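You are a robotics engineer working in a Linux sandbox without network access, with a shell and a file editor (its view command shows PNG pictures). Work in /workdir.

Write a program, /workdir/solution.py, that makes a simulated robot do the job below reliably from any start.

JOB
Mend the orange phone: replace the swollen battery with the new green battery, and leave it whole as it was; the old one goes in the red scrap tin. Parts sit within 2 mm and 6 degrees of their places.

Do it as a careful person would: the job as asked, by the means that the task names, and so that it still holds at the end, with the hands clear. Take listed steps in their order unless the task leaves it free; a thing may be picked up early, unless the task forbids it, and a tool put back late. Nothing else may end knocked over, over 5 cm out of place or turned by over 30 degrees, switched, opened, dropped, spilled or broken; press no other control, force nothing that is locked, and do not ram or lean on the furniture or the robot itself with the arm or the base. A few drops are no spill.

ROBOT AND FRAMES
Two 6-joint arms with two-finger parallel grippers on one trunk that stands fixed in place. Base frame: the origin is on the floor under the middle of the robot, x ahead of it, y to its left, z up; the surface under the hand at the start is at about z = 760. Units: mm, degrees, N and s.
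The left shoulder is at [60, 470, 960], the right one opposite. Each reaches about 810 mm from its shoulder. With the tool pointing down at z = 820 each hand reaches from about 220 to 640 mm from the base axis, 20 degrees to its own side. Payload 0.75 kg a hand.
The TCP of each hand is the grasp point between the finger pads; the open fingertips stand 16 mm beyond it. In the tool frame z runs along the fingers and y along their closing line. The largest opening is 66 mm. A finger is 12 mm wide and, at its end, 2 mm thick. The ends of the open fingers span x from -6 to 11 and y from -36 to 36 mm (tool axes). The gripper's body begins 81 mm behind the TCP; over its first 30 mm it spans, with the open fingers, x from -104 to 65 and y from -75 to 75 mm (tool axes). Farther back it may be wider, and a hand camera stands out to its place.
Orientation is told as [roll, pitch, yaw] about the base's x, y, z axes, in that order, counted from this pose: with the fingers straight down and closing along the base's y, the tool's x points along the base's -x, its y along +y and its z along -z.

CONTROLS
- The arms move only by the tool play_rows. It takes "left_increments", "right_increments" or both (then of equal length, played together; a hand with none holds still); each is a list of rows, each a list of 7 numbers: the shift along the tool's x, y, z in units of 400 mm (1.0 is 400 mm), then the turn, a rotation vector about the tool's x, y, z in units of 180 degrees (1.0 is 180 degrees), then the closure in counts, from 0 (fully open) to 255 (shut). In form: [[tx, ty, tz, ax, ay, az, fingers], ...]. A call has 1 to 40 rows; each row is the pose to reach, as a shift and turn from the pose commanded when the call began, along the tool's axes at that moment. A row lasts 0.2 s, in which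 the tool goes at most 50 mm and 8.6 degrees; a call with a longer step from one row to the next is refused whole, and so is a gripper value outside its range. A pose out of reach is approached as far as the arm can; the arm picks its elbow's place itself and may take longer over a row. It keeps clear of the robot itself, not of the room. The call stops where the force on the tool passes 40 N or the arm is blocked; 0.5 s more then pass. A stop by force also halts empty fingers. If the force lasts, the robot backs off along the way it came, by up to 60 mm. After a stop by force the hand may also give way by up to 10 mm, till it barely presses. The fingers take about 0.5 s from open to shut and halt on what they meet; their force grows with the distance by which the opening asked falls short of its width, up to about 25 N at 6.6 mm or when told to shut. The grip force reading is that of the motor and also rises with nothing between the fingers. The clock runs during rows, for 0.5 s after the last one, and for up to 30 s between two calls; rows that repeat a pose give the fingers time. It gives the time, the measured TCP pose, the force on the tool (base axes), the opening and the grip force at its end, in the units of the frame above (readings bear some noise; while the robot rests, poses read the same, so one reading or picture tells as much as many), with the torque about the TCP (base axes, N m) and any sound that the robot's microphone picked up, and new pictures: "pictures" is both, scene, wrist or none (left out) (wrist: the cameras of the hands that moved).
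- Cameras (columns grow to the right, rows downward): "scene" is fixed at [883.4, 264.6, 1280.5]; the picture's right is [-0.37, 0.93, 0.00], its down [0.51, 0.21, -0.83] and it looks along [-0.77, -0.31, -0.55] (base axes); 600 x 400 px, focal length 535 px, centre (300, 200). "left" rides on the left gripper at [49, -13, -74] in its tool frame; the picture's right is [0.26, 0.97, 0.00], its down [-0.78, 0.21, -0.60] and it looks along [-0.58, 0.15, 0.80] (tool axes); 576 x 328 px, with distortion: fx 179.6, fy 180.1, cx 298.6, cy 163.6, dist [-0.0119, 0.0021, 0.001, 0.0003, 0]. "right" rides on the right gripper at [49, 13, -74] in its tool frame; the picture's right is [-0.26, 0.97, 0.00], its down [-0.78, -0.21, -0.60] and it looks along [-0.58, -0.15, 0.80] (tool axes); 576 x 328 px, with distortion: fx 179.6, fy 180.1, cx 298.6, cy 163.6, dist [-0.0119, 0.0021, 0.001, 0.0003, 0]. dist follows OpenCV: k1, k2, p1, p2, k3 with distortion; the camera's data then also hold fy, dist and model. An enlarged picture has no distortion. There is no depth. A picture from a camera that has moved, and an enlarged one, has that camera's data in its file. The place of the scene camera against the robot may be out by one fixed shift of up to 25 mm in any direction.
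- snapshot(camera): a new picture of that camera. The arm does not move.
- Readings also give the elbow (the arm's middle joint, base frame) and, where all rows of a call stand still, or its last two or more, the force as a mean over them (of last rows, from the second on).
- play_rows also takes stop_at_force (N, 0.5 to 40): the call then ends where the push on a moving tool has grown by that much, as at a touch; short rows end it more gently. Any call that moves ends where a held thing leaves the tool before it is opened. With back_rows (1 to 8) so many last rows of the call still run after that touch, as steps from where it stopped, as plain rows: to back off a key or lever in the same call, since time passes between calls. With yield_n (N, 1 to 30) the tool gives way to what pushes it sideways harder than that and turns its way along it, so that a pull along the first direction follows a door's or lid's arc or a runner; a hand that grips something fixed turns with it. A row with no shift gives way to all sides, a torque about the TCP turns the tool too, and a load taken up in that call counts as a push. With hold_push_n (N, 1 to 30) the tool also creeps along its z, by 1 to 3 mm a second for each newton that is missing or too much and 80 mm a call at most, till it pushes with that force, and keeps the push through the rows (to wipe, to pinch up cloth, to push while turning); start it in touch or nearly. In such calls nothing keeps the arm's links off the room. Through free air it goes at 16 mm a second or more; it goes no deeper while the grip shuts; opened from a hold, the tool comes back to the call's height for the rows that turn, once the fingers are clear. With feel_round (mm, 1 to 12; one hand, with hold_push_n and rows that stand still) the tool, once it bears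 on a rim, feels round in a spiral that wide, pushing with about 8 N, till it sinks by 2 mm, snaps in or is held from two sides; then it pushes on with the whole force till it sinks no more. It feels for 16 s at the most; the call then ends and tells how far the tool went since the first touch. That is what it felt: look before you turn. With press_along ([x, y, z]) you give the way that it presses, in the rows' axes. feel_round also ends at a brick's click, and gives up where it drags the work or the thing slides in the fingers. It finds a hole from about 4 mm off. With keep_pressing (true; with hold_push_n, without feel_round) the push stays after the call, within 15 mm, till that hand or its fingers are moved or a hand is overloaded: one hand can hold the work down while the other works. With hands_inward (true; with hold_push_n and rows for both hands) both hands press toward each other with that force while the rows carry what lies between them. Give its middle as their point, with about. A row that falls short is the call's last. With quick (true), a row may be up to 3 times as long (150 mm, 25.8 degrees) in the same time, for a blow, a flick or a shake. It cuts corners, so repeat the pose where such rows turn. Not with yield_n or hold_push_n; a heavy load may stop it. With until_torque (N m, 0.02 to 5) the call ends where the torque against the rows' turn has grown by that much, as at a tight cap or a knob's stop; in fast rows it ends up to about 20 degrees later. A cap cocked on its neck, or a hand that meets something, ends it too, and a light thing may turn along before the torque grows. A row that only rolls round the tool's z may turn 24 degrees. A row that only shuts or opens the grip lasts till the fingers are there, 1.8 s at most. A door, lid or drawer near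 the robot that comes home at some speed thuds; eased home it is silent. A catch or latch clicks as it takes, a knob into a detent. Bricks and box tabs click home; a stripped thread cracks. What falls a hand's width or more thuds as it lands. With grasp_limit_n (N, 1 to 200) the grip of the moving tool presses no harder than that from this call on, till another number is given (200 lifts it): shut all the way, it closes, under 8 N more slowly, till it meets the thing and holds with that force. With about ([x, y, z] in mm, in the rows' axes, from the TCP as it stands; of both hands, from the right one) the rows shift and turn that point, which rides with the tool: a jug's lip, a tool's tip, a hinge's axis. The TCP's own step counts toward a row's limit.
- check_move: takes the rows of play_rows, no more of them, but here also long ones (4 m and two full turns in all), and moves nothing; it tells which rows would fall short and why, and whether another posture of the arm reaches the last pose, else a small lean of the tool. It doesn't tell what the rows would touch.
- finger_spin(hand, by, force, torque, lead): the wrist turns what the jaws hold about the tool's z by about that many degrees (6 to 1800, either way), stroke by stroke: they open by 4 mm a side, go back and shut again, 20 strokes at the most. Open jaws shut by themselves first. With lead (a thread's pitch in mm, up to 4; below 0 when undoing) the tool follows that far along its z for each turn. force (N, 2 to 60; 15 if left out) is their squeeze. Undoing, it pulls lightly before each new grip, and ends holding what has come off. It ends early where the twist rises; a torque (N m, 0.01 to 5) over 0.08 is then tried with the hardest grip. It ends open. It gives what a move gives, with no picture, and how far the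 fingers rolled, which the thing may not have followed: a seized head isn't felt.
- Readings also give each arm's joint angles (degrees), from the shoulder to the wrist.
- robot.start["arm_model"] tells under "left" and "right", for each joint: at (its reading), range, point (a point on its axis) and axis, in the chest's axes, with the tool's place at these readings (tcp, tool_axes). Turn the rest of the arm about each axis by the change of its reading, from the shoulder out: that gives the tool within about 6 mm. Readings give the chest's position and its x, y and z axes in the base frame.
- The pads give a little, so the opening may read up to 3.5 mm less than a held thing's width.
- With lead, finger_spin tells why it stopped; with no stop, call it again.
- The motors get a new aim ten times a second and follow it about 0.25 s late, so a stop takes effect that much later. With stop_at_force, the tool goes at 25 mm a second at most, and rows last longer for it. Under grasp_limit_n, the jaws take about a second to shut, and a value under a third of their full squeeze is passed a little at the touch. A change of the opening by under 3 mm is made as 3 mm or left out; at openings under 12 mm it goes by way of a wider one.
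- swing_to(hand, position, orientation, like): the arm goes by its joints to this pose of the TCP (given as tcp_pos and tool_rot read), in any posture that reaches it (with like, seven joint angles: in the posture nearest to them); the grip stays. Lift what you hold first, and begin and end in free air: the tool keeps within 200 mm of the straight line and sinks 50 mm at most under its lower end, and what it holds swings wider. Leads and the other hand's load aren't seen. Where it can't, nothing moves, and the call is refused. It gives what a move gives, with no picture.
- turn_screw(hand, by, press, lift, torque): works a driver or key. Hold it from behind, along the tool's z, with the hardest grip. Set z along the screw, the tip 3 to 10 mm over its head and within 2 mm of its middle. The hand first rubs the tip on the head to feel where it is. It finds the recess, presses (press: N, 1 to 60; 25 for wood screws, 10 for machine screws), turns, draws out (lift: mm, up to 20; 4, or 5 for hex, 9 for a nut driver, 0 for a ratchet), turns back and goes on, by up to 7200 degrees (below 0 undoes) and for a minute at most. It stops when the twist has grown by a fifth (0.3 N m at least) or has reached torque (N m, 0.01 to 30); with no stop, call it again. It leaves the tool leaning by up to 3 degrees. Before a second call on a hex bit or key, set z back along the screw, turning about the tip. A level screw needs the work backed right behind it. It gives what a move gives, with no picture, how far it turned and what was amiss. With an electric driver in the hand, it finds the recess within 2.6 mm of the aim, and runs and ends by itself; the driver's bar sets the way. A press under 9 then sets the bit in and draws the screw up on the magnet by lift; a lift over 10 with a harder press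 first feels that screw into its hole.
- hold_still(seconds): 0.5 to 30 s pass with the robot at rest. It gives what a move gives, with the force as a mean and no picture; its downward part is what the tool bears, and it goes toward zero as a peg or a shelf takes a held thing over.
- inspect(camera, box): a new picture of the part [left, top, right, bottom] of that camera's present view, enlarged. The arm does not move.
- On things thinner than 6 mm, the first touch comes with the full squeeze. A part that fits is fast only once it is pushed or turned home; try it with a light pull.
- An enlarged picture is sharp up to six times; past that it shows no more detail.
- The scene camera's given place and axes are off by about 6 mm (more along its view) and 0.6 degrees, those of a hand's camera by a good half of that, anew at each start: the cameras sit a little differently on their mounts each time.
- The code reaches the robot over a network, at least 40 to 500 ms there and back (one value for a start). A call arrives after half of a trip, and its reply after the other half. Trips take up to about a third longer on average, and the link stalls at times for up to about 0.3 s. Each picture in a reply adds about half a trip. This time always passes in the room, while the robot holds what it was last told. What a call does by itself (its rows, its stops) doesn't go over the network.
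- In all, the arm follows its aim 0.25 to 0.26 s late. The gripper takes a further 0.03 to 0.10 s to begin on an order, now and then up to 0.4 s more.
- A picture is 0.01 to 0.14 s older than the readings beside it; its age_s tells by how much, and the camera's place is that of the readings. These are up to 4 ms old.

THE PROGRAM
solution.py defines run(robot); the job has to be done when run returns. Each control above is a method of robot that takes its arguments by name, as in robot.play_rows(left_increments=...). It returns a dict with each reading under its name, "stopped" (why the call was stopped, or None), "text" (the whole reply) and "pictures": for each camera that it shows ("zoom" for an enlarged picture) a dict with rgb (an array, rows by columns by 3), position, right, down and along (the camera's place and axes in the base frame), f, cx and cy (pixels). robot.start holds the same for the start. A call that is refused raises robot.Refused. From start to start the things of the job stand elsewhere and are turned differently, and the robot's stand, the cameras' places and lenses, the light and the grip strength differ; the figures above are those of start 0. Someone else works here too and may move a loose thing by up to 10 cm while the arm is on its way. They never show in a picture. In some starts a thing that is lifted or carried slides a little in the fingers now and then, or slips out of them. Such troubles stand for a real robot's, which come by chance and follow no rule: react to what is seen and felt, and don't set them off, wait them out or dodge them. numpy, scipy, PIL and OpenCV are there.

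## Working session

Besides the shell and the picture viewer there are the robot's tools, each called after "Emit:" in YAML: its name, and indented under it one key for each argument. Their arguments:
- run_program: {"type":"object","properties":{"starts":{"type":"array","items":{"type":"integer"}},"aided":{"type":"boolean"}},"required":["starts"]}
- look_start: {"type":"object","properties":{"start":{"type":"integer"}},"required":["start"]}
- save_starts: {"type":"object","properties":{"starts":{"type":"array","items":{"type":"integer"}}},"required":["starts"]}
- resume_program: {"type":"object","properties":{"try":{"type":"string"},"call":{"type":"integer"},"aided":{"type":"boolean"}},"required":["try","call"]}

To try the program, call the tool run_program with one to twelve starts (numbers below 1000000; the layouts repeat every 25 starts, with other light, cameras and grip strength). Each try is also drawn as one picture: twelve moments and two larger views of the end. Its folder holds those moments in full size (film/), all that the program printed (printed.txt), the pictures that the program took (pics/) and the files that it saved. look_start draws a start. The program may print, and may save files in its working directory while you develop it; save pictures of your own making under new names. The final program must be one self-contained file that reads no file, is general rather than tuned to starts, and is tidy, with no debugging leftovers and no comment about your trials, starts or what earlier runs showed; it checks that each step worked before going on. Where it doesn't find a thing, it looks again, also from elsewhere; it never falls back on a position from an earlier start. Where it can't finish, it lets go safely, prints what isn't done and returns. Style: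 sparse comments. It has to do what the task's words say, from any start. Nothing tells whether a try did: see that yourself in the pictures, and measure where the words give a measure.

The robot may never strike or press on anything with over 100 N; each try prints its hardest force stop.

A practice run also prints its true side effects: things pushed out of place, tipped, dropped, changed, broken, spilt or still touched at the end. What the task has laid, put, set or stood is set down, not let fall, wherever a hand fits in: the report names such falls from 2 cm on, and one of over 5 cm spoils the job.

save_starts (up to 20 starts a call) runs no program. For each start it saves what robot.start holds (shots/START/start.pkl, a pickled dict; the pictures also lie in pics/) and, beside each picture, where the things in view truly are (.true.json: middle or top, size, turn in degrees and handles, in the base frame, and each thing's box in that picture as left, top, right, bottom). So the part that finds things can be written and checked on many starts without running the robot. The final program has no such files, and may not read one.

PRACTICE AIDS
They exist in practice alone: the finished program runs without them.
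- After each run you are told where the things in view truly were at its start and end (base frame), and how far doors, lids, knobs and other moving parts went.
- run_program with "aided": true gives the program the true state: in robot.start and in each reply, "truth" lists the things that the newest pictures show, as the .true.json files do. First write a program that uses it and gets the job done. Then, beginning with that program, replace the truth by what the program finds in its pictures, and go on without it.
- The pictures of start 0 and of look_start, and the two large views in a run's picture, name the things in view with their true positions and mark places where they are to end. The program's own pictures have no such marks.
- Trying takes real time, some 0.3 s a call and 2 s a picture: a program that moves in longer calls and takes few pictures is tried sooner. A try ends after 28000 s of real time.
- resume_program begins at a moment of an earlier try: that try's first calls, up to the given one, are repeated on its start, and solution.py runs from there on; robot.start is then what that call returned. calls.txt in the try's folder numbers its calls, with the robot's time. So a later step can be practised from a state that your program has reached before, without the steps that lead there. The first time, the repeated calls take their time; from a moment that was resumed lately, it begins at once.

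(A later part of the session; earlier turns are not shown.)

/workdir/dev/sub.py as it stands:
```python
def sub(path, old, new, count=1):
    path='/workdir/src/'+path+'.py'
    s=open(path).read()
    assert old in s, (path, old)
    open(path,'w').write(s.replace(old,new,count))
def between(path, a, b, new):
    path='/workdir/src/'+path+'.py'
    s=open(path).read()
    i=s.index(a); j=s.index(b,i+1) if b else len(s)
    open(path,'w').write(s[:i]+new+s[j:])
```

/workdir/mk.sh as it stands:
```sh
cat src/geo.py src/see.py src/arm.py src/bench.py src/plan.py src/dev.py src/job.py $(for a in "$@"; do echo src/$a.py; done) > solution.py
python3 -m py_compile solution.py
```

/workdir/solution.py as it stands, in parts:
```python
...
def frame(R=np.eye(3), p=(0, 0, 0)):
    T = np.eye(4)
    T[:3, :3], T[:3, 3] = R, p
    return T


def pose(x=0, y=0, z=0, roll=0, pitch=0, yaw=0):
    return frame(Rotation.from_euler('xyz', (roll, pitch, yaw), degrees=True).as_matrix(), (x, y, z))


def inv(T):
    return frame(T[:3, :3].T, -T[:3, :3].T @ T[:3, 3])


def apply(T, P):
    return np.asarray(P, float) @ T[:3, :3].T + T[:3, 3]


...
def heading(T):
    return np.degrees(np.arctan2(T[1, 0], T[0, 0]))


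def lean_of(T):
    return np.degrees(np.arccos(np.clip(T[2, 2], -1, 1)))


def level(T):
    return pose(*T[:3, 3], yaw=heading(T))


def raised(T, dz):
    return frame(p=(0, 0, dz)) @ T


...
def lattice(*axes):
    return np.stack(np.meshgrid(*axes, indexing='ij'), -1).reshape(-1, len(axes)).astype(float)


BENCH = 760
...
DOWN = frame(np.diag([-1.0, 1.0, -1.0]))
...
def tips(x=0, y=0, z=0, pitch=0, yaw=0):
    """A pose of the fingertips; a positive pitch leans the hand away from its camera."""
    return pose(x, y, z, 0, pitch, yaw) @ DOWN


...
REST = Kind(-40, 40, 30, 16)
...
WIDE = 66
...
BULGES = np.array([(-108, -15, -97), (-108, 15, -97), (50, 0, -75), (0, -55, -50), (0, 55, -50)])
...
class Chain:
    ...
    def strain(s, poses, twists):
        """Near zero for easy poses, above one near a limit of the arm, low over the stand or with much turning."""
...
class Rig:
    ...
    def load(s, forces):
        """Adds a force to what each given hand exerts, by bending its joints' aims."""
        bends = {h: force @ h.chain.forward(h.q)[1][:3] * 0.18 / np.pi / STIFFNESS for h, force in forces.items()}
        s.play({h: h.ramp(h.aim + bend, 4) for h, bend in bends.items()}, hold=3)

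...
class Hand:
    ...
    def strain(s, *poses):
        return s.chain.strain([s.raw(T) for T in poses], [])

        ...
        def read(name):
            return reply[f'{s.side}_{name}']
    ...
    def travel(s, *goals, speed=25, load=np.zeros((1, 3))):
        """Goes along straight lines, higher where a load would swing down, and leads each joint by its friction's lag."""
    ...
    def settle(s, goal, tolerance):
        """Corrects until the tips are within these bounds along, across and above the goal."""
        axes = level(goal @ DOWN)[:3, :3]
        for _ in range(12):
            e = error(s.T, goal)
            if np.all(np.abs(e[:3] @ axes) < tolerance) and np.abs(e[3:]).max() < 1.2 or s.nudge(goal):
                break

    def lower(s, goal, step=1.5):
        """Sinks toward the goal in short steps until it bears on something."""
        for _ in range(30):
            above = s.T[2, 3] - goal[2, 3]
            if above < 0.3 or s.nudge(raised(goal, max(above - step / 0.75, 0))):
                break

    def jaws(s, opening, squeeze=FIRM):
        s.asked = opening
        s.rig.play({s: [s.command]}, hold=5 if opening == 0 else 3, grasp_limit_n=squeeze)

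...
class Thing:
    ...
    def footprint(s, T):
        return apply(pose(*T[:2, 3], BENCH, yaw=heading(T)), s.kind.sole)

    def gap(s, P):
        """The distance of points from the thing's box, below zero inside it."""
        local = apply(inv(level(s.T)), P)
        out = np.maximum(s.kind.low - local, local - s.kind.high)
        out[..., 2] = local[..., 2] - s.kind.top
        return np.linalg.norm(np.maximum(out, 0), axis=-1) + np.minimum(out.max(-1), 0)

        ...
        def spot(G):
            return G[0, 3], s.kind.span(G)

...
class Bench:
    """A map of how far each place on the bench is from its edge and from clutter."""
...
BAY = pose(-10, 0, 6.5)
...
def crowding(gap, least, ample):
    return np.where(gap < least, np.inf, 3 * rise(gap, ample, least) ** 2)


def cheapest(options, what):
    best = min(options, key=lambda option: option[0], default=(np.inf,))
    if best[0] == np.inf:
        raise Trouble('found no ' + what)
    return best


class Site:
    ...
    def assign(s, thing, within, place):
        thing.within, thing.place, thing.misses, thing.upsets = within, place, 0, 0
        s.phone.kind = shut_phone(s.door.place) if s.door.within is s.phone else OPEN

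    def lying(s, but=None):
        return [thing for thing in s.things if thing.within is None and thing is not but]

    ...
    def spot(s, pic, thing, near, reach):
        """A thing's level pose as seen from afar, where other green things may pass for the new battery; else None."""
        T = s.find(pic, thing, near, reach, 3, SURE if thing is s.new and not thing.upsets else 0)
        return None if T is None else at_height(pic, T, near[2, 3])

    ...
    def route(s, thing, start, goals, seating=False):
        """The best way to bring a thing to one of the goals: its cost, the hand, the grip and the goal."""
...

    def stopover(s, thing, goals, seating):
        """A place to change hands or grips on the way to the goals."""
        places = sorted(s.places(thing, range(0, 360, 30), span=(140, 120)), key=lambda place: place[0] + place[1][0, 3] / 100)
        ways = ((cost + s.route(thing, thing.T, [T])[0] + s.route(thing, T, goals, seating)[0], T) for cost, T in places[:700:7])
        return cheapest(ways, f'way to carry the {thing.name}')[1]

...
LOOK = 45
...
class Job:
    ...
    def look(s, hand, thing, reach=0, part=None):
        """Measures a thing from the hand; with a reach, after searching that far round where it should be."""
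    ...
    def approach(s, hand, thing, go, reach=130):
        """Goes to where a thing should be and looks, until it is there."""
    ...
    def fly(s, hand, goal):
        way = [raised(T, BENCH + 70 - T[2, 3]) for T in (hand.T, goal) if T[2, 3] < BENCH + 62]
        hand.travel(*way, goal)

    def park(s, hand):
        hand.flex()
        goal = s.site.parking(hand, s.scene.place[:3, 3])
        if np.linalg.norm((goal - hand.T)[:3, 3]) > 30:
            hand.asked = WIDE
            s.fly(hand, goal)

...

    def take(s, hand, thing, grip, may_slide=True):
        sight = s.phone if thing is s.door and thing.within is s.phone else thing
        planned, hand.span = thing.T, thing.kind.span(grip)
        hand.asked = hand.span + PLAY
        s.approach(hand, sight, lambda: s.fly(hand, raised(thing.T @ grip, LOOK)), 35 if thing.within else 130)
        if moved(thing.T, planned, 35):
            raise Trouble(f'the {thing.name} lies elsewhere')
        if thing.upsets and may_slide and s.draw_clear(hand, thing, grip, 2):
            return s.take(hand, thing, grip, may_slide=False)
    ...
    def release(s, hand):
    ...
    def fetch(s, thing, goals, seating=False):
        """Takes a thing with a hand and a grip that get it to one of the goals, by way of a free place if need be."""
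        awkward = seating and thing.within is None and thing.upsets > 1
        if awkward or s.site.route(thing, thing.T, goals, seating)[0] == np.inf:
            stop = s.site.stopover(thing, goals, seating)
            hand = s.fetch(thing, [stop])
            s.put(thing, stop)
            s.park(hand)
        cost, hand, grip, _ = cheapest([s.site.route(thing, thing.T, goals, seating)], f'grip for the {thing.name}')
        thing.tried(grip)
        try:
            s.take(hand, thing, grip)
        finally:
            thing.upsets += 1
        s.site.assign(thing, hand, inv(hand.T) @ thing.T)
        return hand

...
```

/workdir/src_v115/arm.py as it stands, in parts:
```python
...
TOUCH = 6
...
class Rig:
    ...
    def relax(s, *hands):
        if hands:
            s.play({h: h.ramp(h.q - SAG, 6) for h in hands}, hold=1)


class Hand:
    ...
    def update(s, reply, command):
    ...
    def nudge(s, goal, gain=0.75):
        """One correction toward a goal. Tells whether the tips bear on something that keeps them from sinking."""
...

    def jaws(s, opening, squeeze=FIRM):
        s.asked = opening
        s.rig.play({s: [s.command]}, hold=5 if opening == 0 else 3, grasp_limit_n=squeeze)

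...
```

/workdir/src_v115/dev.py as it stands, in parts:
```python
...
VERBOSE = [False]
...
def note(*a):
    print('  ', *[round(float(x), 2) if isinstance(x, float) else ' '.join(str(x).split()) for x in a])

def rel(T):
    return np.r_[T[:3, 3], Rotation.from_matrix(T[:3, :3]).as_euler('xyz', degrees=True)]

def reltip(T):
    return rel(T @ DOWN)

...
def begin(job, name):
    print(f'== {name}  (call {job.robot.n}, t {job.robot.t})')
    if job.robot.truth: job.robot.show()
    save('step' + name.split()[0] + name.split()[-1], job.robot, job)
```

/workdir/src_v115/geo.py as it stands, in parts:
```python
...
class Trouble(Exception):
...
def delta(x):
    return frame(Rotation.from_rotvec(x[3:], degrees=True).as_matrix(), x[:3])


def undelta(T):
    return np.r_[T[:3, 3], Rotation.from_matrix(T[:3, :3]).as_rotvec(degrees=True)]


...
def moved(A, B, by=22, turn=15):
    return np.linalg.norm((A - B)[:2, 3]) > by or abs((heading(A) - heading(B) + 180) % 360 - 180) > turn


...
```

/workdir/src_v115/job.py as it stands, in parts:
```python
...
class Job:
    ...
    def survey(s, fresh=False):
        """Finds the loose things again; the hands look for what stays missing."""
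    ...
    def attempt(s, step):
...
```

```bash
cd /workdir && python3 - <<'E'
exec(open('/workdir/dev/sub.py').read())
sub('plan','''    def stopover(s''','''    def nearer(s, thing):
        """For a thing at the limit of every grip's reach, a pose well within it to which it can slide; else None."""
        def reach(A, spare):
            A = frame(p=(spare, 0, 0)) @ A
            return s.route(thing, A, [A])[0]

        def open_way(A):
            swept = np.linspace(thing.footprint(T), thing.footprint(A), 8)
            return all(other.gap(swept).min() > 2 for other in s.lying(but=thing))

        T = level(thing.T)
        if thing.within or reach(T, 15) < np.inf:
            return None
        places = s.places(thing, [heading(T)], T[:2, 3] - (80, 0), (60, 80))
        options = [(cost + reach(P, 25) + np.linalg.norm((P - T)[:2, 3]) / 60, P) for cost, P in places if open_way(P)]
        return min([(np.inf, None)] + options, key=lambda option: option[0])[1]

    def raking(s, thing, goal):
        """The hand that slides a thing to a goal, and its leaning fingertips' poses on the thing at the start and the end."""
        def touch(hand, T, spot, pitch):
            x, y, _ = apply(T, spot) - hand.chain.point[1]
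            return tips(*apply(T, spot), pitch, math.degrees(math.atan2(y, x)))

        T, kind, options = level(thing.T), thing.kind, []
        for hand in s.hands:
            for *spot, pitch in lattice(*zip(kind.low[:2] + 10, kind.high[:2] - 10), (kind.top + 3,), (-20, -28, -35, -42)):
                first, last = touch(hand, T, spot, pitch), touch(hand, goal, spot, -20)
                swept = np.linspace(apply(first, BULGES), apply(last, BULGES), 6)
                cost = sum(crowding(other.gap(swept).min(), 12, 30) for other in s.lying(but=thing)) - pitch / 15
                options.append((cost + hand.strain(first, raised(first, -12), last), hand, inv(T) @ first, inv(goal) @ last))
        return cheapest(options, f'way to reach the {thing.name}')[1:]

    def stopover(s''')
sub('job','''    def take(s, hand''','''    def draw_in(s, thing, goal):
        """Slides a far thing to a goal under the shut fingertips."""
        hand, first, last = s.site.raking(thing, goal)
        s.approach(hand, thing, lambda: s.fly(hand, raised(level(thing.T) @ first, LOOK)))
        start = level(thing.T) @ first
        hand.jaws(0)
        hand.travel(raised(start, 16), speed=10)
        hand.settle(raised(start, 10), (2, 2, 3))
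        hand.lower(raised(start, -12), 2.5)
        pressed = raised(hand.T, -10)
        hand.travel(pressed, raised(goal @ last, (pressed - goal @ last)[2, 3]), speed=5)
        note('drawn in', rel(goal), reltip(first), reltip(inv(goal) @ hand.T), hand.force)  #DEV
        thing.T = goal
        s.release(hand)
        hand.jaws(WIDE)
        s.look(hand, thing, 130)
        s.park(hand)

    def take(s, hand''')
sub('job','''        awkward = seating''','''        nearer = s.site.nearer(thing)
        if nearer is not None:
            s.draw_in(thing, nearer)
        awkward = seating''')
E
sh mk.sh; cat > /tmp/reach2.py <<'E'
import pickle,sys,time,os
os.chdir('/tmp')
exec(open('/workdir/solution.py').read())
print=builtins.print
class R: pass
r=R(); r.start=pickle.load(open('/workdir/shots/291/start.pkl','rb'))
job=Job(r); site=job.site
for thing in (job.phone, job.new, job.tin):
    thing.T=site.spot(job.scene, thing, thing.T, 330)
site.rest.T = raised(job.new.T, -REST.top)
site.bench = Bench(job.scene, site.lying())
job.phone.T=pose(413,41,BENCH,yaw=-103)
site.assign(job.new,job.phone,BAY); site.assign(job.old,job.tin,pose(z=4))
for yaw in (-95,-50,0):
  for x in (550,590,620,640):
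    out=[]
    for y in (-40,0,18,60):
        site.assign(job.door,None,pose(x,y,BENCH,yaw=yaw)@pose(15))
        t=time.time(); g=site.nearer(job.door)
        if g is None: out.append('none'); continue
        try:
            h,a,b=site.raking(job.door,g); out.append(f'{(g-job.door.T)[:2,3]} {h.side} {lean_of(a@DOWN):.0f} {time.time()-t:.1f}s')
        except Trouble as e: out.append('NO WAY')
    print(yaw,x,out)
E
python3 /tmp/reach2.py
```

```text
-95 550 ['none', '[-40.  50.] left 28 0.1s', '[-40.  40.] left 20 0.1s', '[-40.   0.] left 20 0.1s']
-95 590 ['[-80.  80.] right 28 0.2s', '[-80.  50.] left 35 0.2s', '[-80.  40.] left 35 0.2s', '[-80.   0.] left 28 0.2s']
-95 620 ['[-110.   80.] right 35 0.3s', '[-110.   50.] left 42 0.3s', '[-110.   40.] left 42 0.3s', '[-110.    0.] left 28 0.3s']
-95 640 ['[-130.   80.] right 35 0.3s', '[-130.   50.] left 42 0.3s', '[-130.   40.] left 42 0.3s', '[-130.    0.] left 28 0.3s']
-50 550 ['[-20.  80.] left 35 0.1s', '[-20.  50.] left 28 0.1s', '[-20.  30.] left 20 0.1s', 'none']
-50 590 ['[-60.  80.] left 42 0.1s', '[-50.  50.] left 35 0.2s', 'none', 'none']
-50 620 ['NO WAY', '[-80.  50.] left 42 0.3s', '[-60.  40.] left 35 0.3s', 'none']
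-50 640 ['NO WAY', '[-90.  50.] left 42 0.4s', '[-80.  40.] left 42 0.4s', '[-70.   0.] left 28 0.3s']
0 550 ['none', '[-20.  70.] left 28 0.1s', '[-20.  50.] left 20 0.2s', 'none']
0 590 ['[-70.  80.] right 28 0.1s', '[-60.  70.] left 35 0.2s', '[-60.  50.] left 28 0.3s', 'none']
0 620 ['[-30. -80.] right 28 0.2s', '[-90.  70.] left 42 0.3s', '[-90.  50.] left 35 0.4s', '[-90.  10.] left 28 0.4s']
0 640 ['[-40. -80.] right 35 0.3s', '[-110.   70.] left 42 0.4s', '[-110.   50.] left 42 0.4s', '[-110.   10.] left 28 0.4s']
```

```bash
cd /workdir && python3 - <<'E'
exec(open('/workdir/dev/sub.py').read())
between('plan','    def nearer(s','    def stopover(s','''    def raking(s, thing, goal):
        """The cost of sliding a thing to a goal, the hand, and its leaning fingertips' poses on it at the start and the end."""
        def touch(hand, T, spot, pitch):
            x, y, _ = apply(T, spot) - hand.chain.point[1]
            return tips(*apply(T, spot), pitch, math.degrees(math.atan2(y, x)))

        T, kind, ways = level(thing.T), thing.kind, []
        trail = np.linspace(thing.footprint(T), thing.footprint(goal), 8)
        for hand in s.hands:
            for *spot, pitch in lattice(*zip(kind.low[:2] + 10, kind.high[:2] - 10), (kind.top + 3,), (-20, -28, -35, -42)):
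                first, last = touch(hand, T, spot, pitch), touch(hand, goal, spot, pitch / 2 - 10)
                swept = np.linspace(apply(first, BULGES), apply(last, BULGES), 6)
                cost = hand.strain(first, raised(first, -12), last) - pitch / 15
                for other in s.lying(but=thing):
                    cost += crowding(other.gap(swept).min(), 12, 30) + crowding(other.gap(trail).min(), 2, 4)
                ways.append((cost, hand, inv(T) @ first, inv(goal) @ last))
        return min(ways, key=lambda way: way[0])

    def nearer(s, thing):
        """For a thing at the limit of every grip's reach, a pose well within it to which it can be slid; else None."""
        def reach(A, spare):
            A = frame(p=(spare, 0, 0)) @ A
            return s.route(thing, A, [A])[0]

        T = level(thing.T)
        if thing.within or reach(T, 15) < np.inf:
            return None
        places = [(cost + reach(P, 25), P) for cost, P in s.places(thing, [heading(T)], T[:2, 3] - (80, 0), (60, 100))]
        options = [(cost + s.raking(thing, P)[0] + np.linalg.norm((P - T)[:2, 3]) / 60, P) for cost, P in places if cost < np.inf]
        return min([(np.inf, None)] + options, key=lambda option: option[0])[1]

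''')
sub('job',"hand, first, last = s.site.raking","_, hand, first, last = s.site.raking")
E
sh mk.sh; sed -i 's/h,a,b=site/_,h,a,b=site/' /tmp/reach2.py; python3 /tmp/reach2.py
```

```text
-95 550 ['none', '[-40.  50.] left 28 0.8s', '[-40.  40.] left 20 0.8s', '[-40.   0.] left 20 1.0s']
-95 590 ['[-80.  90.] right 28 0.9s', '[-80.  50.] left 35 1.0s', '[-80.  40.] left 35 0.9s', '[-80.   0.] left 28 1.0s']
-95 620 ['[-110.   90.] right 35 1.1s', '[-110.   50.] left 42 1.1s', '[-110.   40.] left 35 1.0s', '[-110.    0.] left 28 0.9s']
-95 640 ['[-130.   90.] right 35 1.0s', '[-130.   50.] left 42 0.9s', '[-130.   40.] left 42 0.8s', '[-130.    0.] left 28 0.7s']
-50 550 ['[-20.  90.] left 35 0.5s', '[-20.  50.] left 28 0.7s', '[-20.  30.] left 20 0.8s', 'none']
-50 590 ['[-60.  80.] right 35 0.8s', '[-50.  50.] left 35 1.2s', 'none', 'none']
-50 620 ['[-90.  80.] right 35 1.1s', '[-80.  50.] left 42 1.6s', '[-60.  40.] left 35 1.6s', 'none']
-50 640 ['[-110.   80.] right 42 1.1s', '[-90.  50.] left 42 1.7s', '[-80.  40.] left 42 1.8s', '[-80.   0.] left 28 1.9s']
0 550 ['none', '[-20.  70.] left 28 1.0s', '[-20.  50.] left 20 1.0s', 'none']
0 590 ['[-70.  80.] right 28 1.0s', '[-60.  70.] left 35 1.6s', '[-60.  50.] left 28 1.5s', 'none']
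0 620 ['[-20. -90.] right 28 1.3s', '[-90.  70.] left 42 1.9s', '[-90.  50.] left 35 1.8s', '[-90.  10.] left 28 1.7s']
0 640 ['[-40. -90.] right 35 1.4s', '[-110.   70.] left 42 1.9s', '[-110.   50.] left 42 1.8s', '[-110.   10.] left 28 1.7s']
```

Emit:
run_program:
  starts: [291]
  aided: true

```text
start 291: the program ran to its end; ended at 489 s after 354 calls; force stops 0; side effects: none; picture: runs/117_start291/film.png
truly, at the start (base frame, mm): orange phone middle [467.0, 67.0, 767.0], turned -94.0 degrees; new green battery middle [444.0, -80.0, 779.0], turned -80.0 degrees; orange battery door middle [452.0, 68.0, 772.0], turned -94.0 degrees; red scrap tin top [519.0, 204.0, 764.0], turned 116.0 degrees; battery rest middle [444.0, -80.0, 768.0], turned -80.0 degrees; red scrap tin middle [519.0, 204.0, 771.0], turned 116.0 degrees; scrap circuit board middle [707.0, 267.0, 765.0], turned -87.0 degrees; scrap tray middle [710.0, 210.0, 775.0], turned -87.0 degrees; scrap circuit board middle [710.0, 211.0, 765.0], turned -87.0 degrees; scrap circuit board middle [713.0, 155.0, 765.0], turned -87.0 degrees; flat screwdriver middle [712.0, -74.0, 765.0], turned 4.0 degrees; star screwdriver middle [712.0, -102.0, 765.0], turned 1.0 degrees; cross-head screwdriver middle [712.0, -130.0, 765.0], turned -2.0 degrees; plastic pry tool middle [710.0, -35.0, 762.0], turned 2.0 degrees; cleaning brush middle [720.0, -195.0, 768.0], turned 0.0 degrees
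truly, at the end (base frame, mm): orange phone middle [469.0, 68.0, 767.0], turned -93.0 degrees; orange battery door middle [454.0, 69.0, 772.0], turned -93.0 degrees; swollen battery middle [522.0, 204.0, 767.0], turned 176.0 degrees; red scrap tin top [520.0, 204.0, 764.0], turned 116.0 degrees; battery rest middle [444.0, -80.0, 768.0], turned -80.0 degrees; red scrap tin middle [520.0, 204.0, 771.0], turned 116.0 degrees; scrap circuit board middle [707.0, 267.0, 765.0], turned -87.0 degrees; scrap tray middle [710.0, 210.0, 775.0], turned -87.0 degrees; scrap circuit board middle [710.0, 211.0, 765.0], turned -87.0 degrees; scrap circuit board middle [713.0, 155.0, 765.0], turned -87.0 degrees
truly, parts that move: kitchen scale tare button slides from 0 (shut) to 2 (open) mm: -0 at the start, -0 to -0 on the way, -0 at the end
Done.
```

```bash
cd /workdir && grep -n -E "==|CHECK|drawn|MOVED|fetch" runs/117_start291/log.txt | cut -c1-220; sed -n '/== refit/,/misfit/p' runs/117_start291/log.txt | cut -c1-200 | head -30; ls runs/117_start291/*.pkl; cat src/x23.py; cat src/xh.py
```

```text
1:== find the things  (call 0, t 0.0)
3:CHECKPOINT stepfindthings 0
12:   #17 scene phone MOVED to [498.1 64.7 760. 0. 0. -3. ] from [465.1 64.7 760. 0. 0. -1.9] 0
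14:   #18 scene phone MOVED to [465.1 64.7 760. 0. 0. -3. ] from [498.1 64.7 760. 0. 0. -3. ] 0
15:   #18 scene new MOVED to [443.5 -84.5 776. 0. 0. 10.1] from [476.6 -84.1 776. 0. 0. 9.4] 0
16:   #18 scene tin MOVED to [514.1 204.6 760. 0. 0. -64.4] from [547.1 204.8 760. 0. 0. -64.5] 0
17:== take off the door  (call 18, t 30.6)
19:CHECKPOINT steptakedoor 18
21:   fetch phone left [ 0. 0. 3.4 0. -10. 0. ] 0.39
63:== put the swollen battery in the tin  (call 128, t 183.3)
65:CHECKPOINT stepputtin 128
96:== fit the new battery  (call 184, t 266.2)
98:CHECKPOINT stepfitbattery 184
99:   fetch new battery right [ 0. 0. 2.5 0. 10. 0. ] 1.13
113:   fetch new battery right [ 0. 0. 4.1 0. 30. 0. ] 1.03
139:== refit the door  (call 269, t 374.8)
141:CHECKPOINT steprefitdoor 269
142:   fetch door left [ -8. 0. 3.2 0. 30. 180. ] 0.55
171:== put the phone back  (call 321, t 441.6)
173:CHECKPOINT stepputback 321
176:   fetch phone left [ 0. 0. 4.2 0. -20. 0. ] 0.77
== refit the door  (call 269, t 374.8)
   truth: phone [426, 45, 767] y259 t0 | new [428, 54, 769] y259 t0 | door [538, 64, 762] y-73 t0 | old [522, 204, 767] y266 t0
CHECKPOINT steprefitdoor 269
   fetch door left [ -8. 0. 3.2 0. 30. 180. ] 0.55
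   #272 left wide door at [542. 48.5 761. -0.4 0.2 -70.8] tip [ -9.2 -0.3 46.7 -0.4 30.4 179.9] [[0.98, 1.0]]
   #273 left zoom door at [542.1 48.5 760.9 -0.6 -0.3 -70.8] tip [ -8.8 -0.6 46.8 -0.6 30. 179.7] 1.0
   left settled 0 [ 1.1 -0.8 2.5] [ 0.5 -0. -0.1] F [-3.5 2.6 1. ]
   #275 left zoom door at [542.1 48.7 760.7 -0.6 -0.3 -70.8] tip [ -8.9 0.7 13.7 -0.3 29.6 179.9] 0.99
   left settled 6 [ 0.5 -0.1 0.4] [ 0.2 0.2 -0. ] F [-3.1 2.4 1.1]
   #282 left zoom door at [542.4 48.9 760.4 -0.6 -0.3 -70.8] tip [ -8.4 -0.4 3.8 0.2 29.8 -180. ] 1.0
   #284 left zoom door at [540.3 48.3 760.8 -0.5 -0.2 -71.1] tip [ -7. -0. 4. 0.3 29.8 -179.8] 0.99
   #287 left held door at [ 511.3 77.3 794.8 -0.3 0.4 -101.2] tip [ -6.9 -0. 3.8 0. 29.9 -179.8] 0.93
   #287 left wide phone at [426.4 41.4 759.4 -0.3 0.1 -98.2] tip [-54.7 79. 39.6 0. 29.5 177.2] [[0.76, 0.93], [0.4, 0.71]]
   #288 left held door at [ 511.2 77.2 794.7 -0.3 0.4 -101.1] tip [ -7. -0. 4. 0. 29.8 -179.8] 0.94
   #288 left zoom phone at [426.2 41.1 759.2 -0.3 0. -98.2] tip [-54.8 79.2 40. -0. 29.4 177.2] 0.99
   left settled 2 [-0.2 -0.8 0.2] [-0.1 -0.2 0.2] F [-2.1 1.7 0.6]
   #294 left held door at [427.5 43.8 777.4 -0.1 -0.2 -97.8] tip [ -7. -0. 3.9 0. 29.6 -180. ] 0.86
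   #294 left zoom phone at [425.4 44.8 759.6 -0.3 0.1 -98.9] tip [ -6.4 2. 21.6 -0.3 29.9 -179.1] 1.0
   left settled 9 [0.3 0.1 0.3] [-0.3 -0.1 -0.1] F [ 2.9 -2.4 -2.4]
   #304 left held door at [425.6 46.7 773. -0.2 -0.5 -98.9] tip [ -6.8 0. 4. 0. 29.3 179.9] 0.98
   #304 left zoom phone at [424.6 44.4 759.6 -0.3 0.1 -98.9] tip [ -9.4 0.6 17.3 -0.2 30. 179.8] 1.0
   left lowered 6 [ 1.2 -0.6 4.1 -0.4 -0.2 0. ] F [ 2. -0.2 6.7]
   #312 left held door at [426. 44.3 769.7 -0.1 0.1 -98.9] tip [ -6.8 0. 3.9 0. 29.6 180. ] 0.71
   #312 left zoom phone at [426. 44.6 759.7 -0.3 0.2 -99. ] tip [ -6.5 -0.1 13.9 -0.2 29.7 180. ] 1.0
   misfit [ 0.3 -0.1 1. 0.2 -0.1 0.1]
runs/117_start291/looks.pkl
runs/117_start291/stepfindthings.pkl
runs/117_start291/stepfitbattery.pkl
runs/117_start291/stepputback.pkl
runs/117_start291/stepputtin.pkl
runs/117_start291/steprefitdoor.pkl
runs/117_start291/steptakedoor.pkl


def run(robot):
    now = robot.start
    robot, job = load(robot, '105_start254', 'steptakedoor')
    for h in job.hands:
        h.update(now, None)
    for a, b in zip(job.site.things, Site(job.hands).things):
        a.prints, a.back = b.prints, b.back
    job.home = level(job.phone.T)
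    job.phone.T = pose(338, 52, BENCH, yaw=-78)
    worker = job.hands[0]
    if worker.opening < 50:
        for h in job.hands:
            h.asked, h.span = 0, 48
        worker.travel(frame(p=(7, -3, -11)) @ worker.T, speed=5)
        note(worker.force, job.hands[1].force)
        worker.picture()
        robot.show()
        job.recover()
    else:
        job.site.assign(job.door, None, pose(442, 45, BENCH + 9, yaw=-112))
    for name, step in [('take off the door', job.open_phone), ('put the swollen battery in the tin', job.scrap_old)]:
        begin(job, name)
        if not job.attempt(step):
            print('Not done:', name)
            return
    print('Done.')
ATTEMPTS = 4

def track(hand, shape, W, wide=False, tilt=20, pic=None):
    pic = pic or hand.picture(apply(W, SHAPES[shape](np.zeros(3))[0]), 22 if wide else 10)
    if wide:
        span = np.arange(-20, 20.1, 2)
        W = best_shift(pic, W, SHAPES[shape], lattice(span, span, (-8, 0, 8)), 5)
    W, share = fit(pic, W, SHAPES[shape], (12, 6, 3, 2), (50, 50, 50, tilt, tilt, 20))
    note(f'#{hand.rig.robot.n}', hand.side, shape, 'tip in thing', reltip(inv(W) @ hand.T), 'share', share)
    draw(pic, f'fit{hand.rig.robot.n:03d}_{shape}')
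    hand.pic = pic
    return W

def reach_in(hand, shape, W, grip, top, opening=WIDE, look=50):
    hand.asked = opening
    hand.travel(raised(W @ grip, look))
    W = track(hand, shape, W, True)
    hand.travel(raised(W @ grip, top + 10 - grip[2, 3]))
    hand.settle(raised(W @ grip, top + 6 - grip[2, 3]), (2, 2, 3))
    W = track(hand, shape, W, tilt=1)
    hand.settle(W @ grip, (1, 1, 0.7))
    return track(hand, shape, W, tilt=0.5)


def pull(L, R):
    L.rig.heard = ''
    z0 = L.T[2, 3]
    L.relax()
    for k in range(14):
        L.load(np.array([0, 0, 1.5]) if k else np.array([0, 0, 5.0]))
        if 'pop' in L.rig.heard or L.T[2, 3] > z0 + 12: break
    print('pulled', k, L.rig.heard)

def box(u0, u1, half, top, m=0.7):
    return lattice((u0 - m, u1 + m), (-half - m, half + m), (-m, top + m))

def both(hand, shape, G, body, W, wide=False, tilt=20):
    """G: the held thing in the hand."""
    P = np.vstack([apply(W, SHAPES['open'](np.zeros(3))[0]), apply(hand.T @ G, body)])
    pic = hand.picture(P, 16)
    H, share = fit(pic, hand.T @ G, SHAPES[shape], (8, 4, 3, 2), (20, 20, 20, 10, 10, 10))
    draw(pic, f'fit{hand.rig.robot.n:03d}_{shape}')
    pic.hide(apply(H, body))
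    W = track(hand, 'open', W, wide, tilt, pic)
    note('held', shape, 'tip in it', reltip(inv(H) @ hand.T), share, 'in phone', rel(inv(W) @ H))
    return inv(hand.T) @ H, W
```

```bash
cd /workdir && cat > src/x25.py <<'E'


def run(robot):
    now = robot.start
    robot, job = load(robot, '117_start291', 'steprefitdoor')
    robot.n = 233
    now = robot.hold_still(seconds=0.5)
    for h in job.hands:
        h.update(now, None)
    job.rig.relax(*job.hands)
    job.survey(fresh=True)
    for name, step in [('refit the door', job.close_phone), ('put the phone back', job.put_back)]:
        begin(job, name)
        VERBOSE[0] = name.startswith('refit')
        if not job.attempt(step):
            print('Not done:', name)
            return
    print('Done.')
E
sh mk.sh x25
```

```text
(no output)
```

Emit:
resume_program:
  try: "115_start291"
  call: 233
  aided: true

```text
start 291: the program ran to its end; ended at 833 s after 317 calls; force stops 0; side effects: none; picture: runs/118_start291/film.png
truly, at the start (base frame, mm): orange phone middle [467.0, 67.0, 767.0], turned -94.0 degrees; new green battery middle [444.0, -80.0, 779.0], turned -80.0 degrees; orange battery door middle [452.0, 68.0, 772.0], turned -94.0 degrees; red scrap tin top [519.0, 204.0, 764.0], turned 116.0 degrees; battery rest middle [444.0, -80.0, 768.0], turned -80.0 degrees; red scrap tin middle [519.0, 204.0, 771.0], turned 116.0 degrees; scrap circuit board middle [707.0, 267.0, 765.0], turned -87.0 degrees; scrap tray middle [710.0, 210.0, 775.0], turned -87.0 degrees; scrap circuit board middle [710.0, 211.0, 765.0], turned -87.0 degrees; scrap circuit board middle [713.0, 155.0, 765.0], turned -87.0 degrees; flat screwdriver middle [712.0, -74.0, 765.0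], turned 4.0 degrees; star screwdriver middle [712.0, -102.0, 765.0], turned 1.0 degrees; cross-head screwdriver middle [712.0, -130.0, 765.0], turned -2.0 degrees; plastic pry tool middle [710.0, -35.0, 762.0], turned 2.0 degrees; cleaning brush middle [720.0, -195.0, 768.0], turned 0.0 degrees
truly, at the end (base frame, mm): orange phone middle [472.0, 68.0, 767.0], turned -94.0 degrees; orange battery door middle [457.0, 70.0, 772.0], turned -94.0 degrees; swollen battery middle [521.0, 204.0, 767.0], turned 176.0 degrees; red scrap tin top [520.0, 204.0, 764.0], turned 115.0 degrees; battery rest middle [444.0, -80.0, 768.0], turned -80.0 degrees; red scrap tin middle [520.0, 204.0, 771.0], turned 115.0 degrees; scrap circuit board middle [707.0, 267.0, 765.0], turned -87.0 degrees; scrap tray middle [710.0, 210.0, 775.0], turned -87.0 degrees; scrap circuit board middle [710.0, 211.0, 765.0], turned -87.0 degrees; scrap circuit board middle [713.0, 155.0, 765.0], turned -87.0 degrees
truly, parts that move: kitchen scale tare button slides from 0 (shut) to 2 (open) mm: -0 at the start, -0 to -0 on the way, -0 at the end
Trouble: found no way to carry the door
Trouble: found no way to carry the door
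Trouble: found no way to carry the door
Trouble: found no way to carry the door
Trouble: found no way to carry the door
Trouble: found no way to carry the door
Trouble: found no way to carry the door
Done.
```

```bash
cd /workdir && d=$(ls -d runs/*_start291 | tail -1); echo $d; cut -c1-190 $d/log.txt | sed 's/ q \[.*open/ open/' | head -48
```

```text
runs/118_start291
   #236 scene door MOVED to [588.4 1.5 760.9 0. 0. -95.1] from [543. 48.1 760.9 -0.1 -0.7 -70.5] 0
== refit the door  (call 236, t 337.9)
   truth: phone [413, 41, 767] y257 t0 | new [415, 51, 769] y257 t0 | door [590, 18, 762] y265 t0 | old [521, 204, 767] y266 t0
CHECKPOINT steprefitdoor 236
#238 t346.5 left at [582.4  48.6 823.2] lag [ 6.9 -0.2 19.3] F [-1.8  0.5  0.8] open 65.9 
   #239 left wide door at [588.8 -1.4 762.2 1.6 0.3 -92.7] tip [-50. -7. 61. -0.5 -34.7 53.5] [[0.96, 0.78]]
   #240 left zoom door at [589.2 -1.6 761.7 1.2 -0.3 -93.2] tip [-49.3 -8.4 62. 0.5 -34.6 53.5] 0.92
#241 t349.9 left at [581.8  48.8 821.2] lag [ 6.3  0.1 17.2] F [-2.7  2.1  0.9] open 0.0 
#242 t351.6 left at [581.2  47.8 791. ] lag [ 6.2  2.4 15.2] F [-3.4  2.8  1.9] open 0.0 
#243 t352.6 left at [581.1  45.7 783.3] lag [10.5  1.1 18.9] F [-1.7  2.7  1.1] open 0.0 
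#244 t353.6 left at [578.5  44.5 780.4] lag [10.5 -0.1 19.8] F [0.1 0.9 1.4] open 0.0 
   left settled 2 [ 0.9 -0.2 0.7] [-0.2 0. 0.4] F [0.1 0.9 1.4]
#245 t354.5 left at [577.4  46.1 775.2] lag [ 8.9 -0.2 18.1] F [-2.3  2.8 -0.2] open 0.0 
#246 t355.5 left at [577.7  45.2 771.1] lag [ 9.4 -0.8 18.6] F [-0.5  0.1  0.4] open 0.0 
#247 t356.5 left at [578.7  43.9 770.1] lag [11.2 -2.6 23. ] F [-0.4 -0.4  2.2] open 0.0 
#248 t357.5 left at [578.6  43.9 770. ] lag [11.8 -3.7 25.6] F [-1.3  1.9  4.3] open 0.0 
#249 t358.4 left at [578.7  44.  769.8] lag [12.6 -4.4 27.8] F [-0.7  0.   8. ] open 0.0 
   left lowered 4 [ 0.9 -1.1 12.1 -0.3 -0.3 0.2] F [-0.7 0. 8. ]
#250 t363.8 left at [506.1  86.6 772.9] lag [6.  1.8 1.7] F [ 3.6 -2.5 -2.4] open 0.0 
   drawn in [508.4 41.5 760. 0. 0. -95.1] [-46. -14. 8. 0. -35. 55.9] [-44.7 -6.3 12.9 0.9 -28.9 53.4] [ 3.6 -2.5 -2.4]
#251 t365.2 left at [507.2  89.2 772.8] lag [-0.6  4.1 -3.5] F [ 0.6 -0.9 -2.4] open 0.0 
#252 t366.9 left at [507.6  89.  773.6] lag [-0.1  3.9 -2.6] F [ 0.1 -0.3 -2.1] open 10.9 
#253 t368.5 left at [513.6  88.7 826.7] lag [ 1.3  3.  -2.9] F [ 0.1 -0.8 -2.4] open 10.9 
#254 t370.5 left at [513.7  88.7 826.9] lag [ 1.4  3.  -2.7] F [ 0.6 -1.3 -2. ] open 65.9 
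   #255 left wide door at [603. -6.2 758. -1.4 -2. -94.9] tip [-84.6 -98.8 69.5 5.3 -29.5 50.3] [[0.79, 0.9]]
   #256 left zoom door at [591.9 1.8 764. 0.6 -1.1 -93.8] tip [-80.2 -83.1 65.4 3. -28.5 50.4] 0.89
#257 t375.4 left at [ 438.5  282.1 1073.9] lag [-0.1  0.8  2.6] F [ 2.1  0.  -0.3] open 65.9 
Trouble: found no way to carry the door
   at call 257 [('left', array([ 438.5,  282.1, 1073.9]), 65.9, array([ 2.1,  0. , -0.3])), ('right', array([ 299.2, -280.2,  966.7]), 65.9, array([ 1.9,  1.2, -0.5]))]
   truth: phone [413, 41, 767] y257 t0 | new [415, 51, 769] y257 t0 | door [592, 18, 762] y265 t0 | old [521, 204, 767] y266 t0
#259 t383.1 left at [584.8  50.4 824.4] lag [ 6.8  1.7 17.3] F [-4.3  4.3  0.5] open 65.9 
   #260 left wide door at [591.3 -1.7 761.8 1.7 0.2 -92.7] tip [-52. -7. 62.6 -0.3 -34. 53.7] [[0.98, 0.76]]
   #261 left zoom door at [591.4 -1.7 761.6 1.2 -0.2 -93.3] tip [-51.4 -8.3 63.2 0.5 -34.2 53.8] 0.93
#262 t386.3 left at [585.5  49.4 825.1] lag [ 7.5  0.7 18.1] F [-1.7  1.5  1. ] open 0.0 
#263 t388.3 left at [584.   46.6 793.5] lag [ 7.1  1.  18.3] F [-1.6  1.7  0.4] open 0.0 
#264 t389.6 left at [582.5  44.6 781.9] lag [10.3 -0.8 21. ] F [ 0.8 -0.7  0.8] open 0.0 
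#265 t390.6 left at [579.8  44.2 779.5] lag [ 9.4 -1.6 20.2] F [-0.4  0.6  0.8] open 0.0 
   left settled 2 [ 0.3 -0.8 -0.1] [-0. -0. -0.2] F [-0.4 0.6 0.8]
#266 t391.6 left at [578.7  44.8 775.1] lag [ 7.3 -3.  21.2] F [-1.6  0.2  1. ] open 0.0 
#267 t392.5 left at [579.8  45.7 770.7] lag [ 5.7 -1.  17.9] F [-2.1  2.3  1.2] open 0.0 
#268 t393.5 left at [581.1  44.8 770. ] lag [ 7.2 -1.8 21.7] F [-2.9  3.4  3.5] open 0.0 
#269 t394.5 left at [581.9  43.8 770.1] lag [ 9.7 -2.  24.3] F [0.6 0.1 3. ] open 0.0 
#270 t395.4 left at [581.8  43.9 770. ] lag [10.7 -3.  26.3] F [-2.   1.4  3.8] open 0.0 
#271 t396.4 left at [581.8  43.9 769.9] lag [12.3 -5.8 30.3] F [ 1.  -0.4  6.1] open 0.0 
   left lowered 5 [ 1.7 -1.1 12.3 -0.4 -0.4 0.1] F [ 1. -0.4 6.1]
#272 t402.2 left at [500.4  88.  773.6] lag [7.9 3.2 2.5] F [ 4.2 -2.4 -3. ] open 0.0 
   drawn in [501.9 41.8 760. 0. 0. -93.8] [-46. -14. 8. 0. -35. 54.9] [-46. -4.5 13.6 1.3 -29.1 51.6] [ 4.2 -2.4 -3. ]
#273 t403.6 left at [504.   91.2 774. ] lag [ 1.9  4.7 -2.9] F [ 0.4 -1.2 -2.1] open 0.0 
```

```bash
cd /workdir && python3 - <<'E'
exec(open('/workdir/dev/sub.py').read())
sub('arm','''    def jaws(s''','''    def slide(s, goal):
        """Draws the tips toward a goal at the height of what they bear on, in short strokes that keep up a light pressure."""
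        start, x = s.T, undelta(inv(s.T) @ goal)
        n = int(np.linalg.norm(x[:3]) / 6) + 1
        for k in range(1, n + 3):
            T = start @ delta(x * min(k / n, 1))
            s.nudge(raised(T, (s.T - T)[2, 3] + np.clip(0.7 * (s.force[2] - TOUCH), -5, 5)))

    def jaws(s''')
sub('job','''        pressed = raised(hand.T, -10)
        hand.travel(pressed, raised(goal @ last, (pressed - goal @ last)[2, 3]), speed=5)
''','''        hand.slide(goal @ last)
''')
sub('job','''        s.look(hand, thing, 130)
        s.park(hand)

    def take''','''        s.look(hand, thing, 130)
        s.park(hand)
        if moved(thing.T, goal, 30, 30):
            raise Trouble(f'the {thing.name} did not slide along')

    def take''')
E
sh mk.sh x25
```

```text
(no output)
```

Emit:
resume_program:
  try: "115_start291"
  call: 233
  aided: true

```text
start 291: the program ran to its end; ended at 497 s after 122 calls; force stops 0; side effects: none; picture: runs/119_start291/film.png
truly, at the start (base frame, mm): orange phone middle [467.0, 67.0, 767.0], turned -94.0 degrees; new green battery middle [444.0, -80.0, 779.0], turned -80.0 degrees; orange battery door middle [452.0, 68.0, 772.0], turned -94.0 degrees; red scrap tin top [519.0, 204.0, 764.0], turned 116.0 degrees; battery rest middle [444.0, -80.0, 768.0], turned -80.0 degrees; red scrap tin middle [519.0, 204.0, 771.0], turned 116.0 degrees; scrap circuit board middle [707.0, 267.0, 765.0], turned -87.0 degrees; scrap tray middle [710.0, 210.0, 775.0], turned -87.0 degrees; scrap circuit board middle [710.0, 211.0, 765.0], turned -87.0 degrees; scrap circuit board middle [713.0, 155.0, 765.0], turned -87.0 degrees; flat screwdriver middle [712.0, -74.0, 765.0], turned 4.0 degrees; star screwdriver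 middle [712.0, -102.0, 765.0], turned 1.0 degrees; cross-head screwdriver middle [712.0, -130.0, 765.0], turned -2.0 degrees; plastic pry tool middle [710.0, -35.0, 762.0], turned 2.0 degrees; cleaning brush middle [720.0, -195.0, 768.0], turned 0.0 degrees
truly, at the end (base frame, mm): orange phone middle [472.0, 67.0, 767.0], turned -94.0 degrees; orange battery door middle [456.0, 68.0, 772.0], turned -93.0 degrees; swollen battery middle [521.0, 204.0, 767.0], turned 176.0 degrees; red scrap tin top [520.0, 204.0, 764.0], turned 115.0 degrees; battery rest middle [444.0, -80.0, 768.0], turned -80.0 degrees; red scrap tin middle [520.0, 204.0, 771.0], turned 115.0 degrees; scrap circuit board middle [707.0, 267.0, 765.0], turned -87.0 degrees; scrap tray middle [710.0, 210.0, 775.0], turned -87.0 degrees; scrap circuit board middle [710.0, 211.0, 765.0], turned -87.0 degrees; scrap circuit board middle [713.0, 155.0, 765.0], turned -87.0 degrees
Done.
```

```bash
cd /workdir && d=$(ls -d runs/*_start291 | tail -1); echo $d; cut -c1-190 $d/log.txt | sed 's/ q \[.*open/ open/' | sed -n 12,46p; grep -E "CHECK|fetch" $d/log.txt
```

```text
runs/119_start291
   left settled 2 [1.8 0.5 1.3] [-0.2 -0.2 0.2] F [0.4 0.5 1.5]
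#245 t354.5 left at [577.7  45.7 778.2] lag [11.4 -0.2 21.5] F [0.7 0.1 0. ] open 0.0 
#246 t355.5 left at [576.3  45.2 772.8] lag [ 8.2  1.3 15.9] F [-3.8  3.   1.5] open 0.0 
#247 t356.5 left at [577.6  45.6 770. ] lag [ 8.6  1.2 17.6] F [-2.9  3.4  1.2] open 0.0 
#248 t357.5 left at [579.   44.3 769.7] lag [11.3 -1.  22.8] F [-1.7  1.1  4.8] open 0.0 
#249 t358.4 left at [579.7  43.3 769.8] lag [13.  -2.9 25.4] F [0.7 0.1 6. ] open 0.0 
#250 t359.4 left at [579.6  43.5 769.7] lag [13.2 -5.5 27.7] F [ 1.7 -1.4  6.5] open 0.0 
   left lowered 5 [ 1.8 -1.7 11.5 -0.7 -0.4 -0.2] F [ 1.7 -1.4 6.5]
#251 t360.6 left at [576.   46.4 769.9] lag [ 9.6 -0.4 11. ] F [ 4.3 -3.8  2.1] open 0.0 
#252 t361.5 left at [571.8  49.2 770.1] lag [9.2 0.9 8.9] F [ 5.6 -3.9  2.1] open 0.0 
#253 t362.5 left at [567.3  52.3 770. ] lag [9.9 2.  8. ] F [ 2.7 -2.   2.1] open 0.0 
#254 t363.6 left at [561.9  54.9 769.8] lag [10.5  2.7  7.6] F [ 4.8 -3.9 -0.7] open 0.0 
#255 t364.6 left at [557.   57.1 769.8] lag [11.3  2.6  9.2] F [ 5.6 -3.2  0.9] open 0.0 
#256 t365.7 left at [550.9  59.1 769.7] lag [11.1  2.4  8.6] F [ 4.8 -3.4  0.8] open 0.0 
#257 t366.7 left at [544.3  61.9 769.6] lag [10.2  2.1  8.9] F [ 4.3 -3.4  0.6] open 0.0 
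#258 t367.7 left at [539.8  65.  769.7] lag [10.   0.5  9.4] F [ 4.1 -3.   1.2] open 0.0 
#259 t368.8 left at [533.7  67.9 769.7] lag [8.4 0.6 8.8] F [ 4.1 -4.2  0.2] open 0.0 
#260 t369.9 left at [529.4  70.9 769.6] lag [8.3 0.  8.9] F [ 4.3 -3.1  0.9] open 0.0 
#261 t370.9 left at [524.   73.7 769.5] lag [9.  1.1 8.5] F [ 3.  -3.   0.5] open 0.0 
#262 t371.9 left at [518.5  77.4 769.5] lag [8.8 0.9 9.2] F [ 3.3 -3.   1.7] open 0.0 
#263 t372.8 left at [511.9  80.8 766.4] lag [6.8 1.1 5.1] F [ 4.2 -3.2  0.6] open 0.0 
#264 t373.8 left at [507.8  83.4 764.4] lag [6.3 1.  4.7] F [ 3.9 -2.2 -0.5] open 0.0 
#265 t374.7 left at [504.2  85.3 764.5] lag [9.  1.5 7.3] F [ 5.3 -3.4  0. ] open 0.0 
#266 t375.7 left at [500.   88.6 764.5] lag [10.2  1.9  7.9] F [ 4.6 -3.4  0.7] open 0.0 
#267 t376.7 left at [500.   88.8 764.5] lag [14.5 -0.5 20. ] F [ 3.9 -1.4  4.5] open 0.0 
#268 t377.6 left at [500.   88.8 764.5] lag [15.3  0.2 20.4] F [ 3.9 -1.4  4.1] open 0.0 
   drawn in [508.1 41.6 760. 0. 0. -95. ] [-46. -14. 8. 0. -35. 55.8] [-46.3 -12.2 4.5 0.2 -28. 53.8] [ 3.9 -1.4 4.1]
#269 t379.6 left at [502.5  90.8 766. ] lag [ 0.8  3.6 -1.8] F [ 0. -1. -2.] open 0.0 
#270 t381.4 left at [503.   91.2 766.1] lag [ 1.2  4.  -1.7] F [ 0.1 -0.5 -2.3] open 10.9 
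#271 t383.0 left at [508.7  89.1 826.2] lag [ 1.6  1.6 -3.1] F [ 0.  -0.7 -2.9] open 10.9 
#272 t384.9 left at [508.8  89.  827. ] lag [ 1.7  1.5 -2.3] F [ 0.9 -0.8 -2.1] open 65.9 
   #273 left wide door at [536. 25.7 759.4 -1.4 -1.6 -98. ] tip [-57.1 -37.3 68.4 4.7 -29.2 54. ] [[0.91, 0.9]]
   #274 left zoom door at [531.8 27.9 762. 1.3 -0.1 -96.8] tip [-57.8 -28.6 65.8 1.5 -27.8 54.3] 0.91
#275 t389.8 left at [ 438.6  282.  1073.6] lag [-0.   0.7  2.3] F [ 0.4 -0.9 -1.2] open 65.9 
   fetch door left [ -8. 0. 3.2 0. 30. 180. ] 1.12
CHECKPOINT steprefitdoor 236
   fetch door left [ -8. 0. 3.2 0. 30. 180. ] 1.12
CHECKPOINT stepputback 314
   fetch phone left [0. 0. 2.5 0. 0. 0. ] 0.72
```

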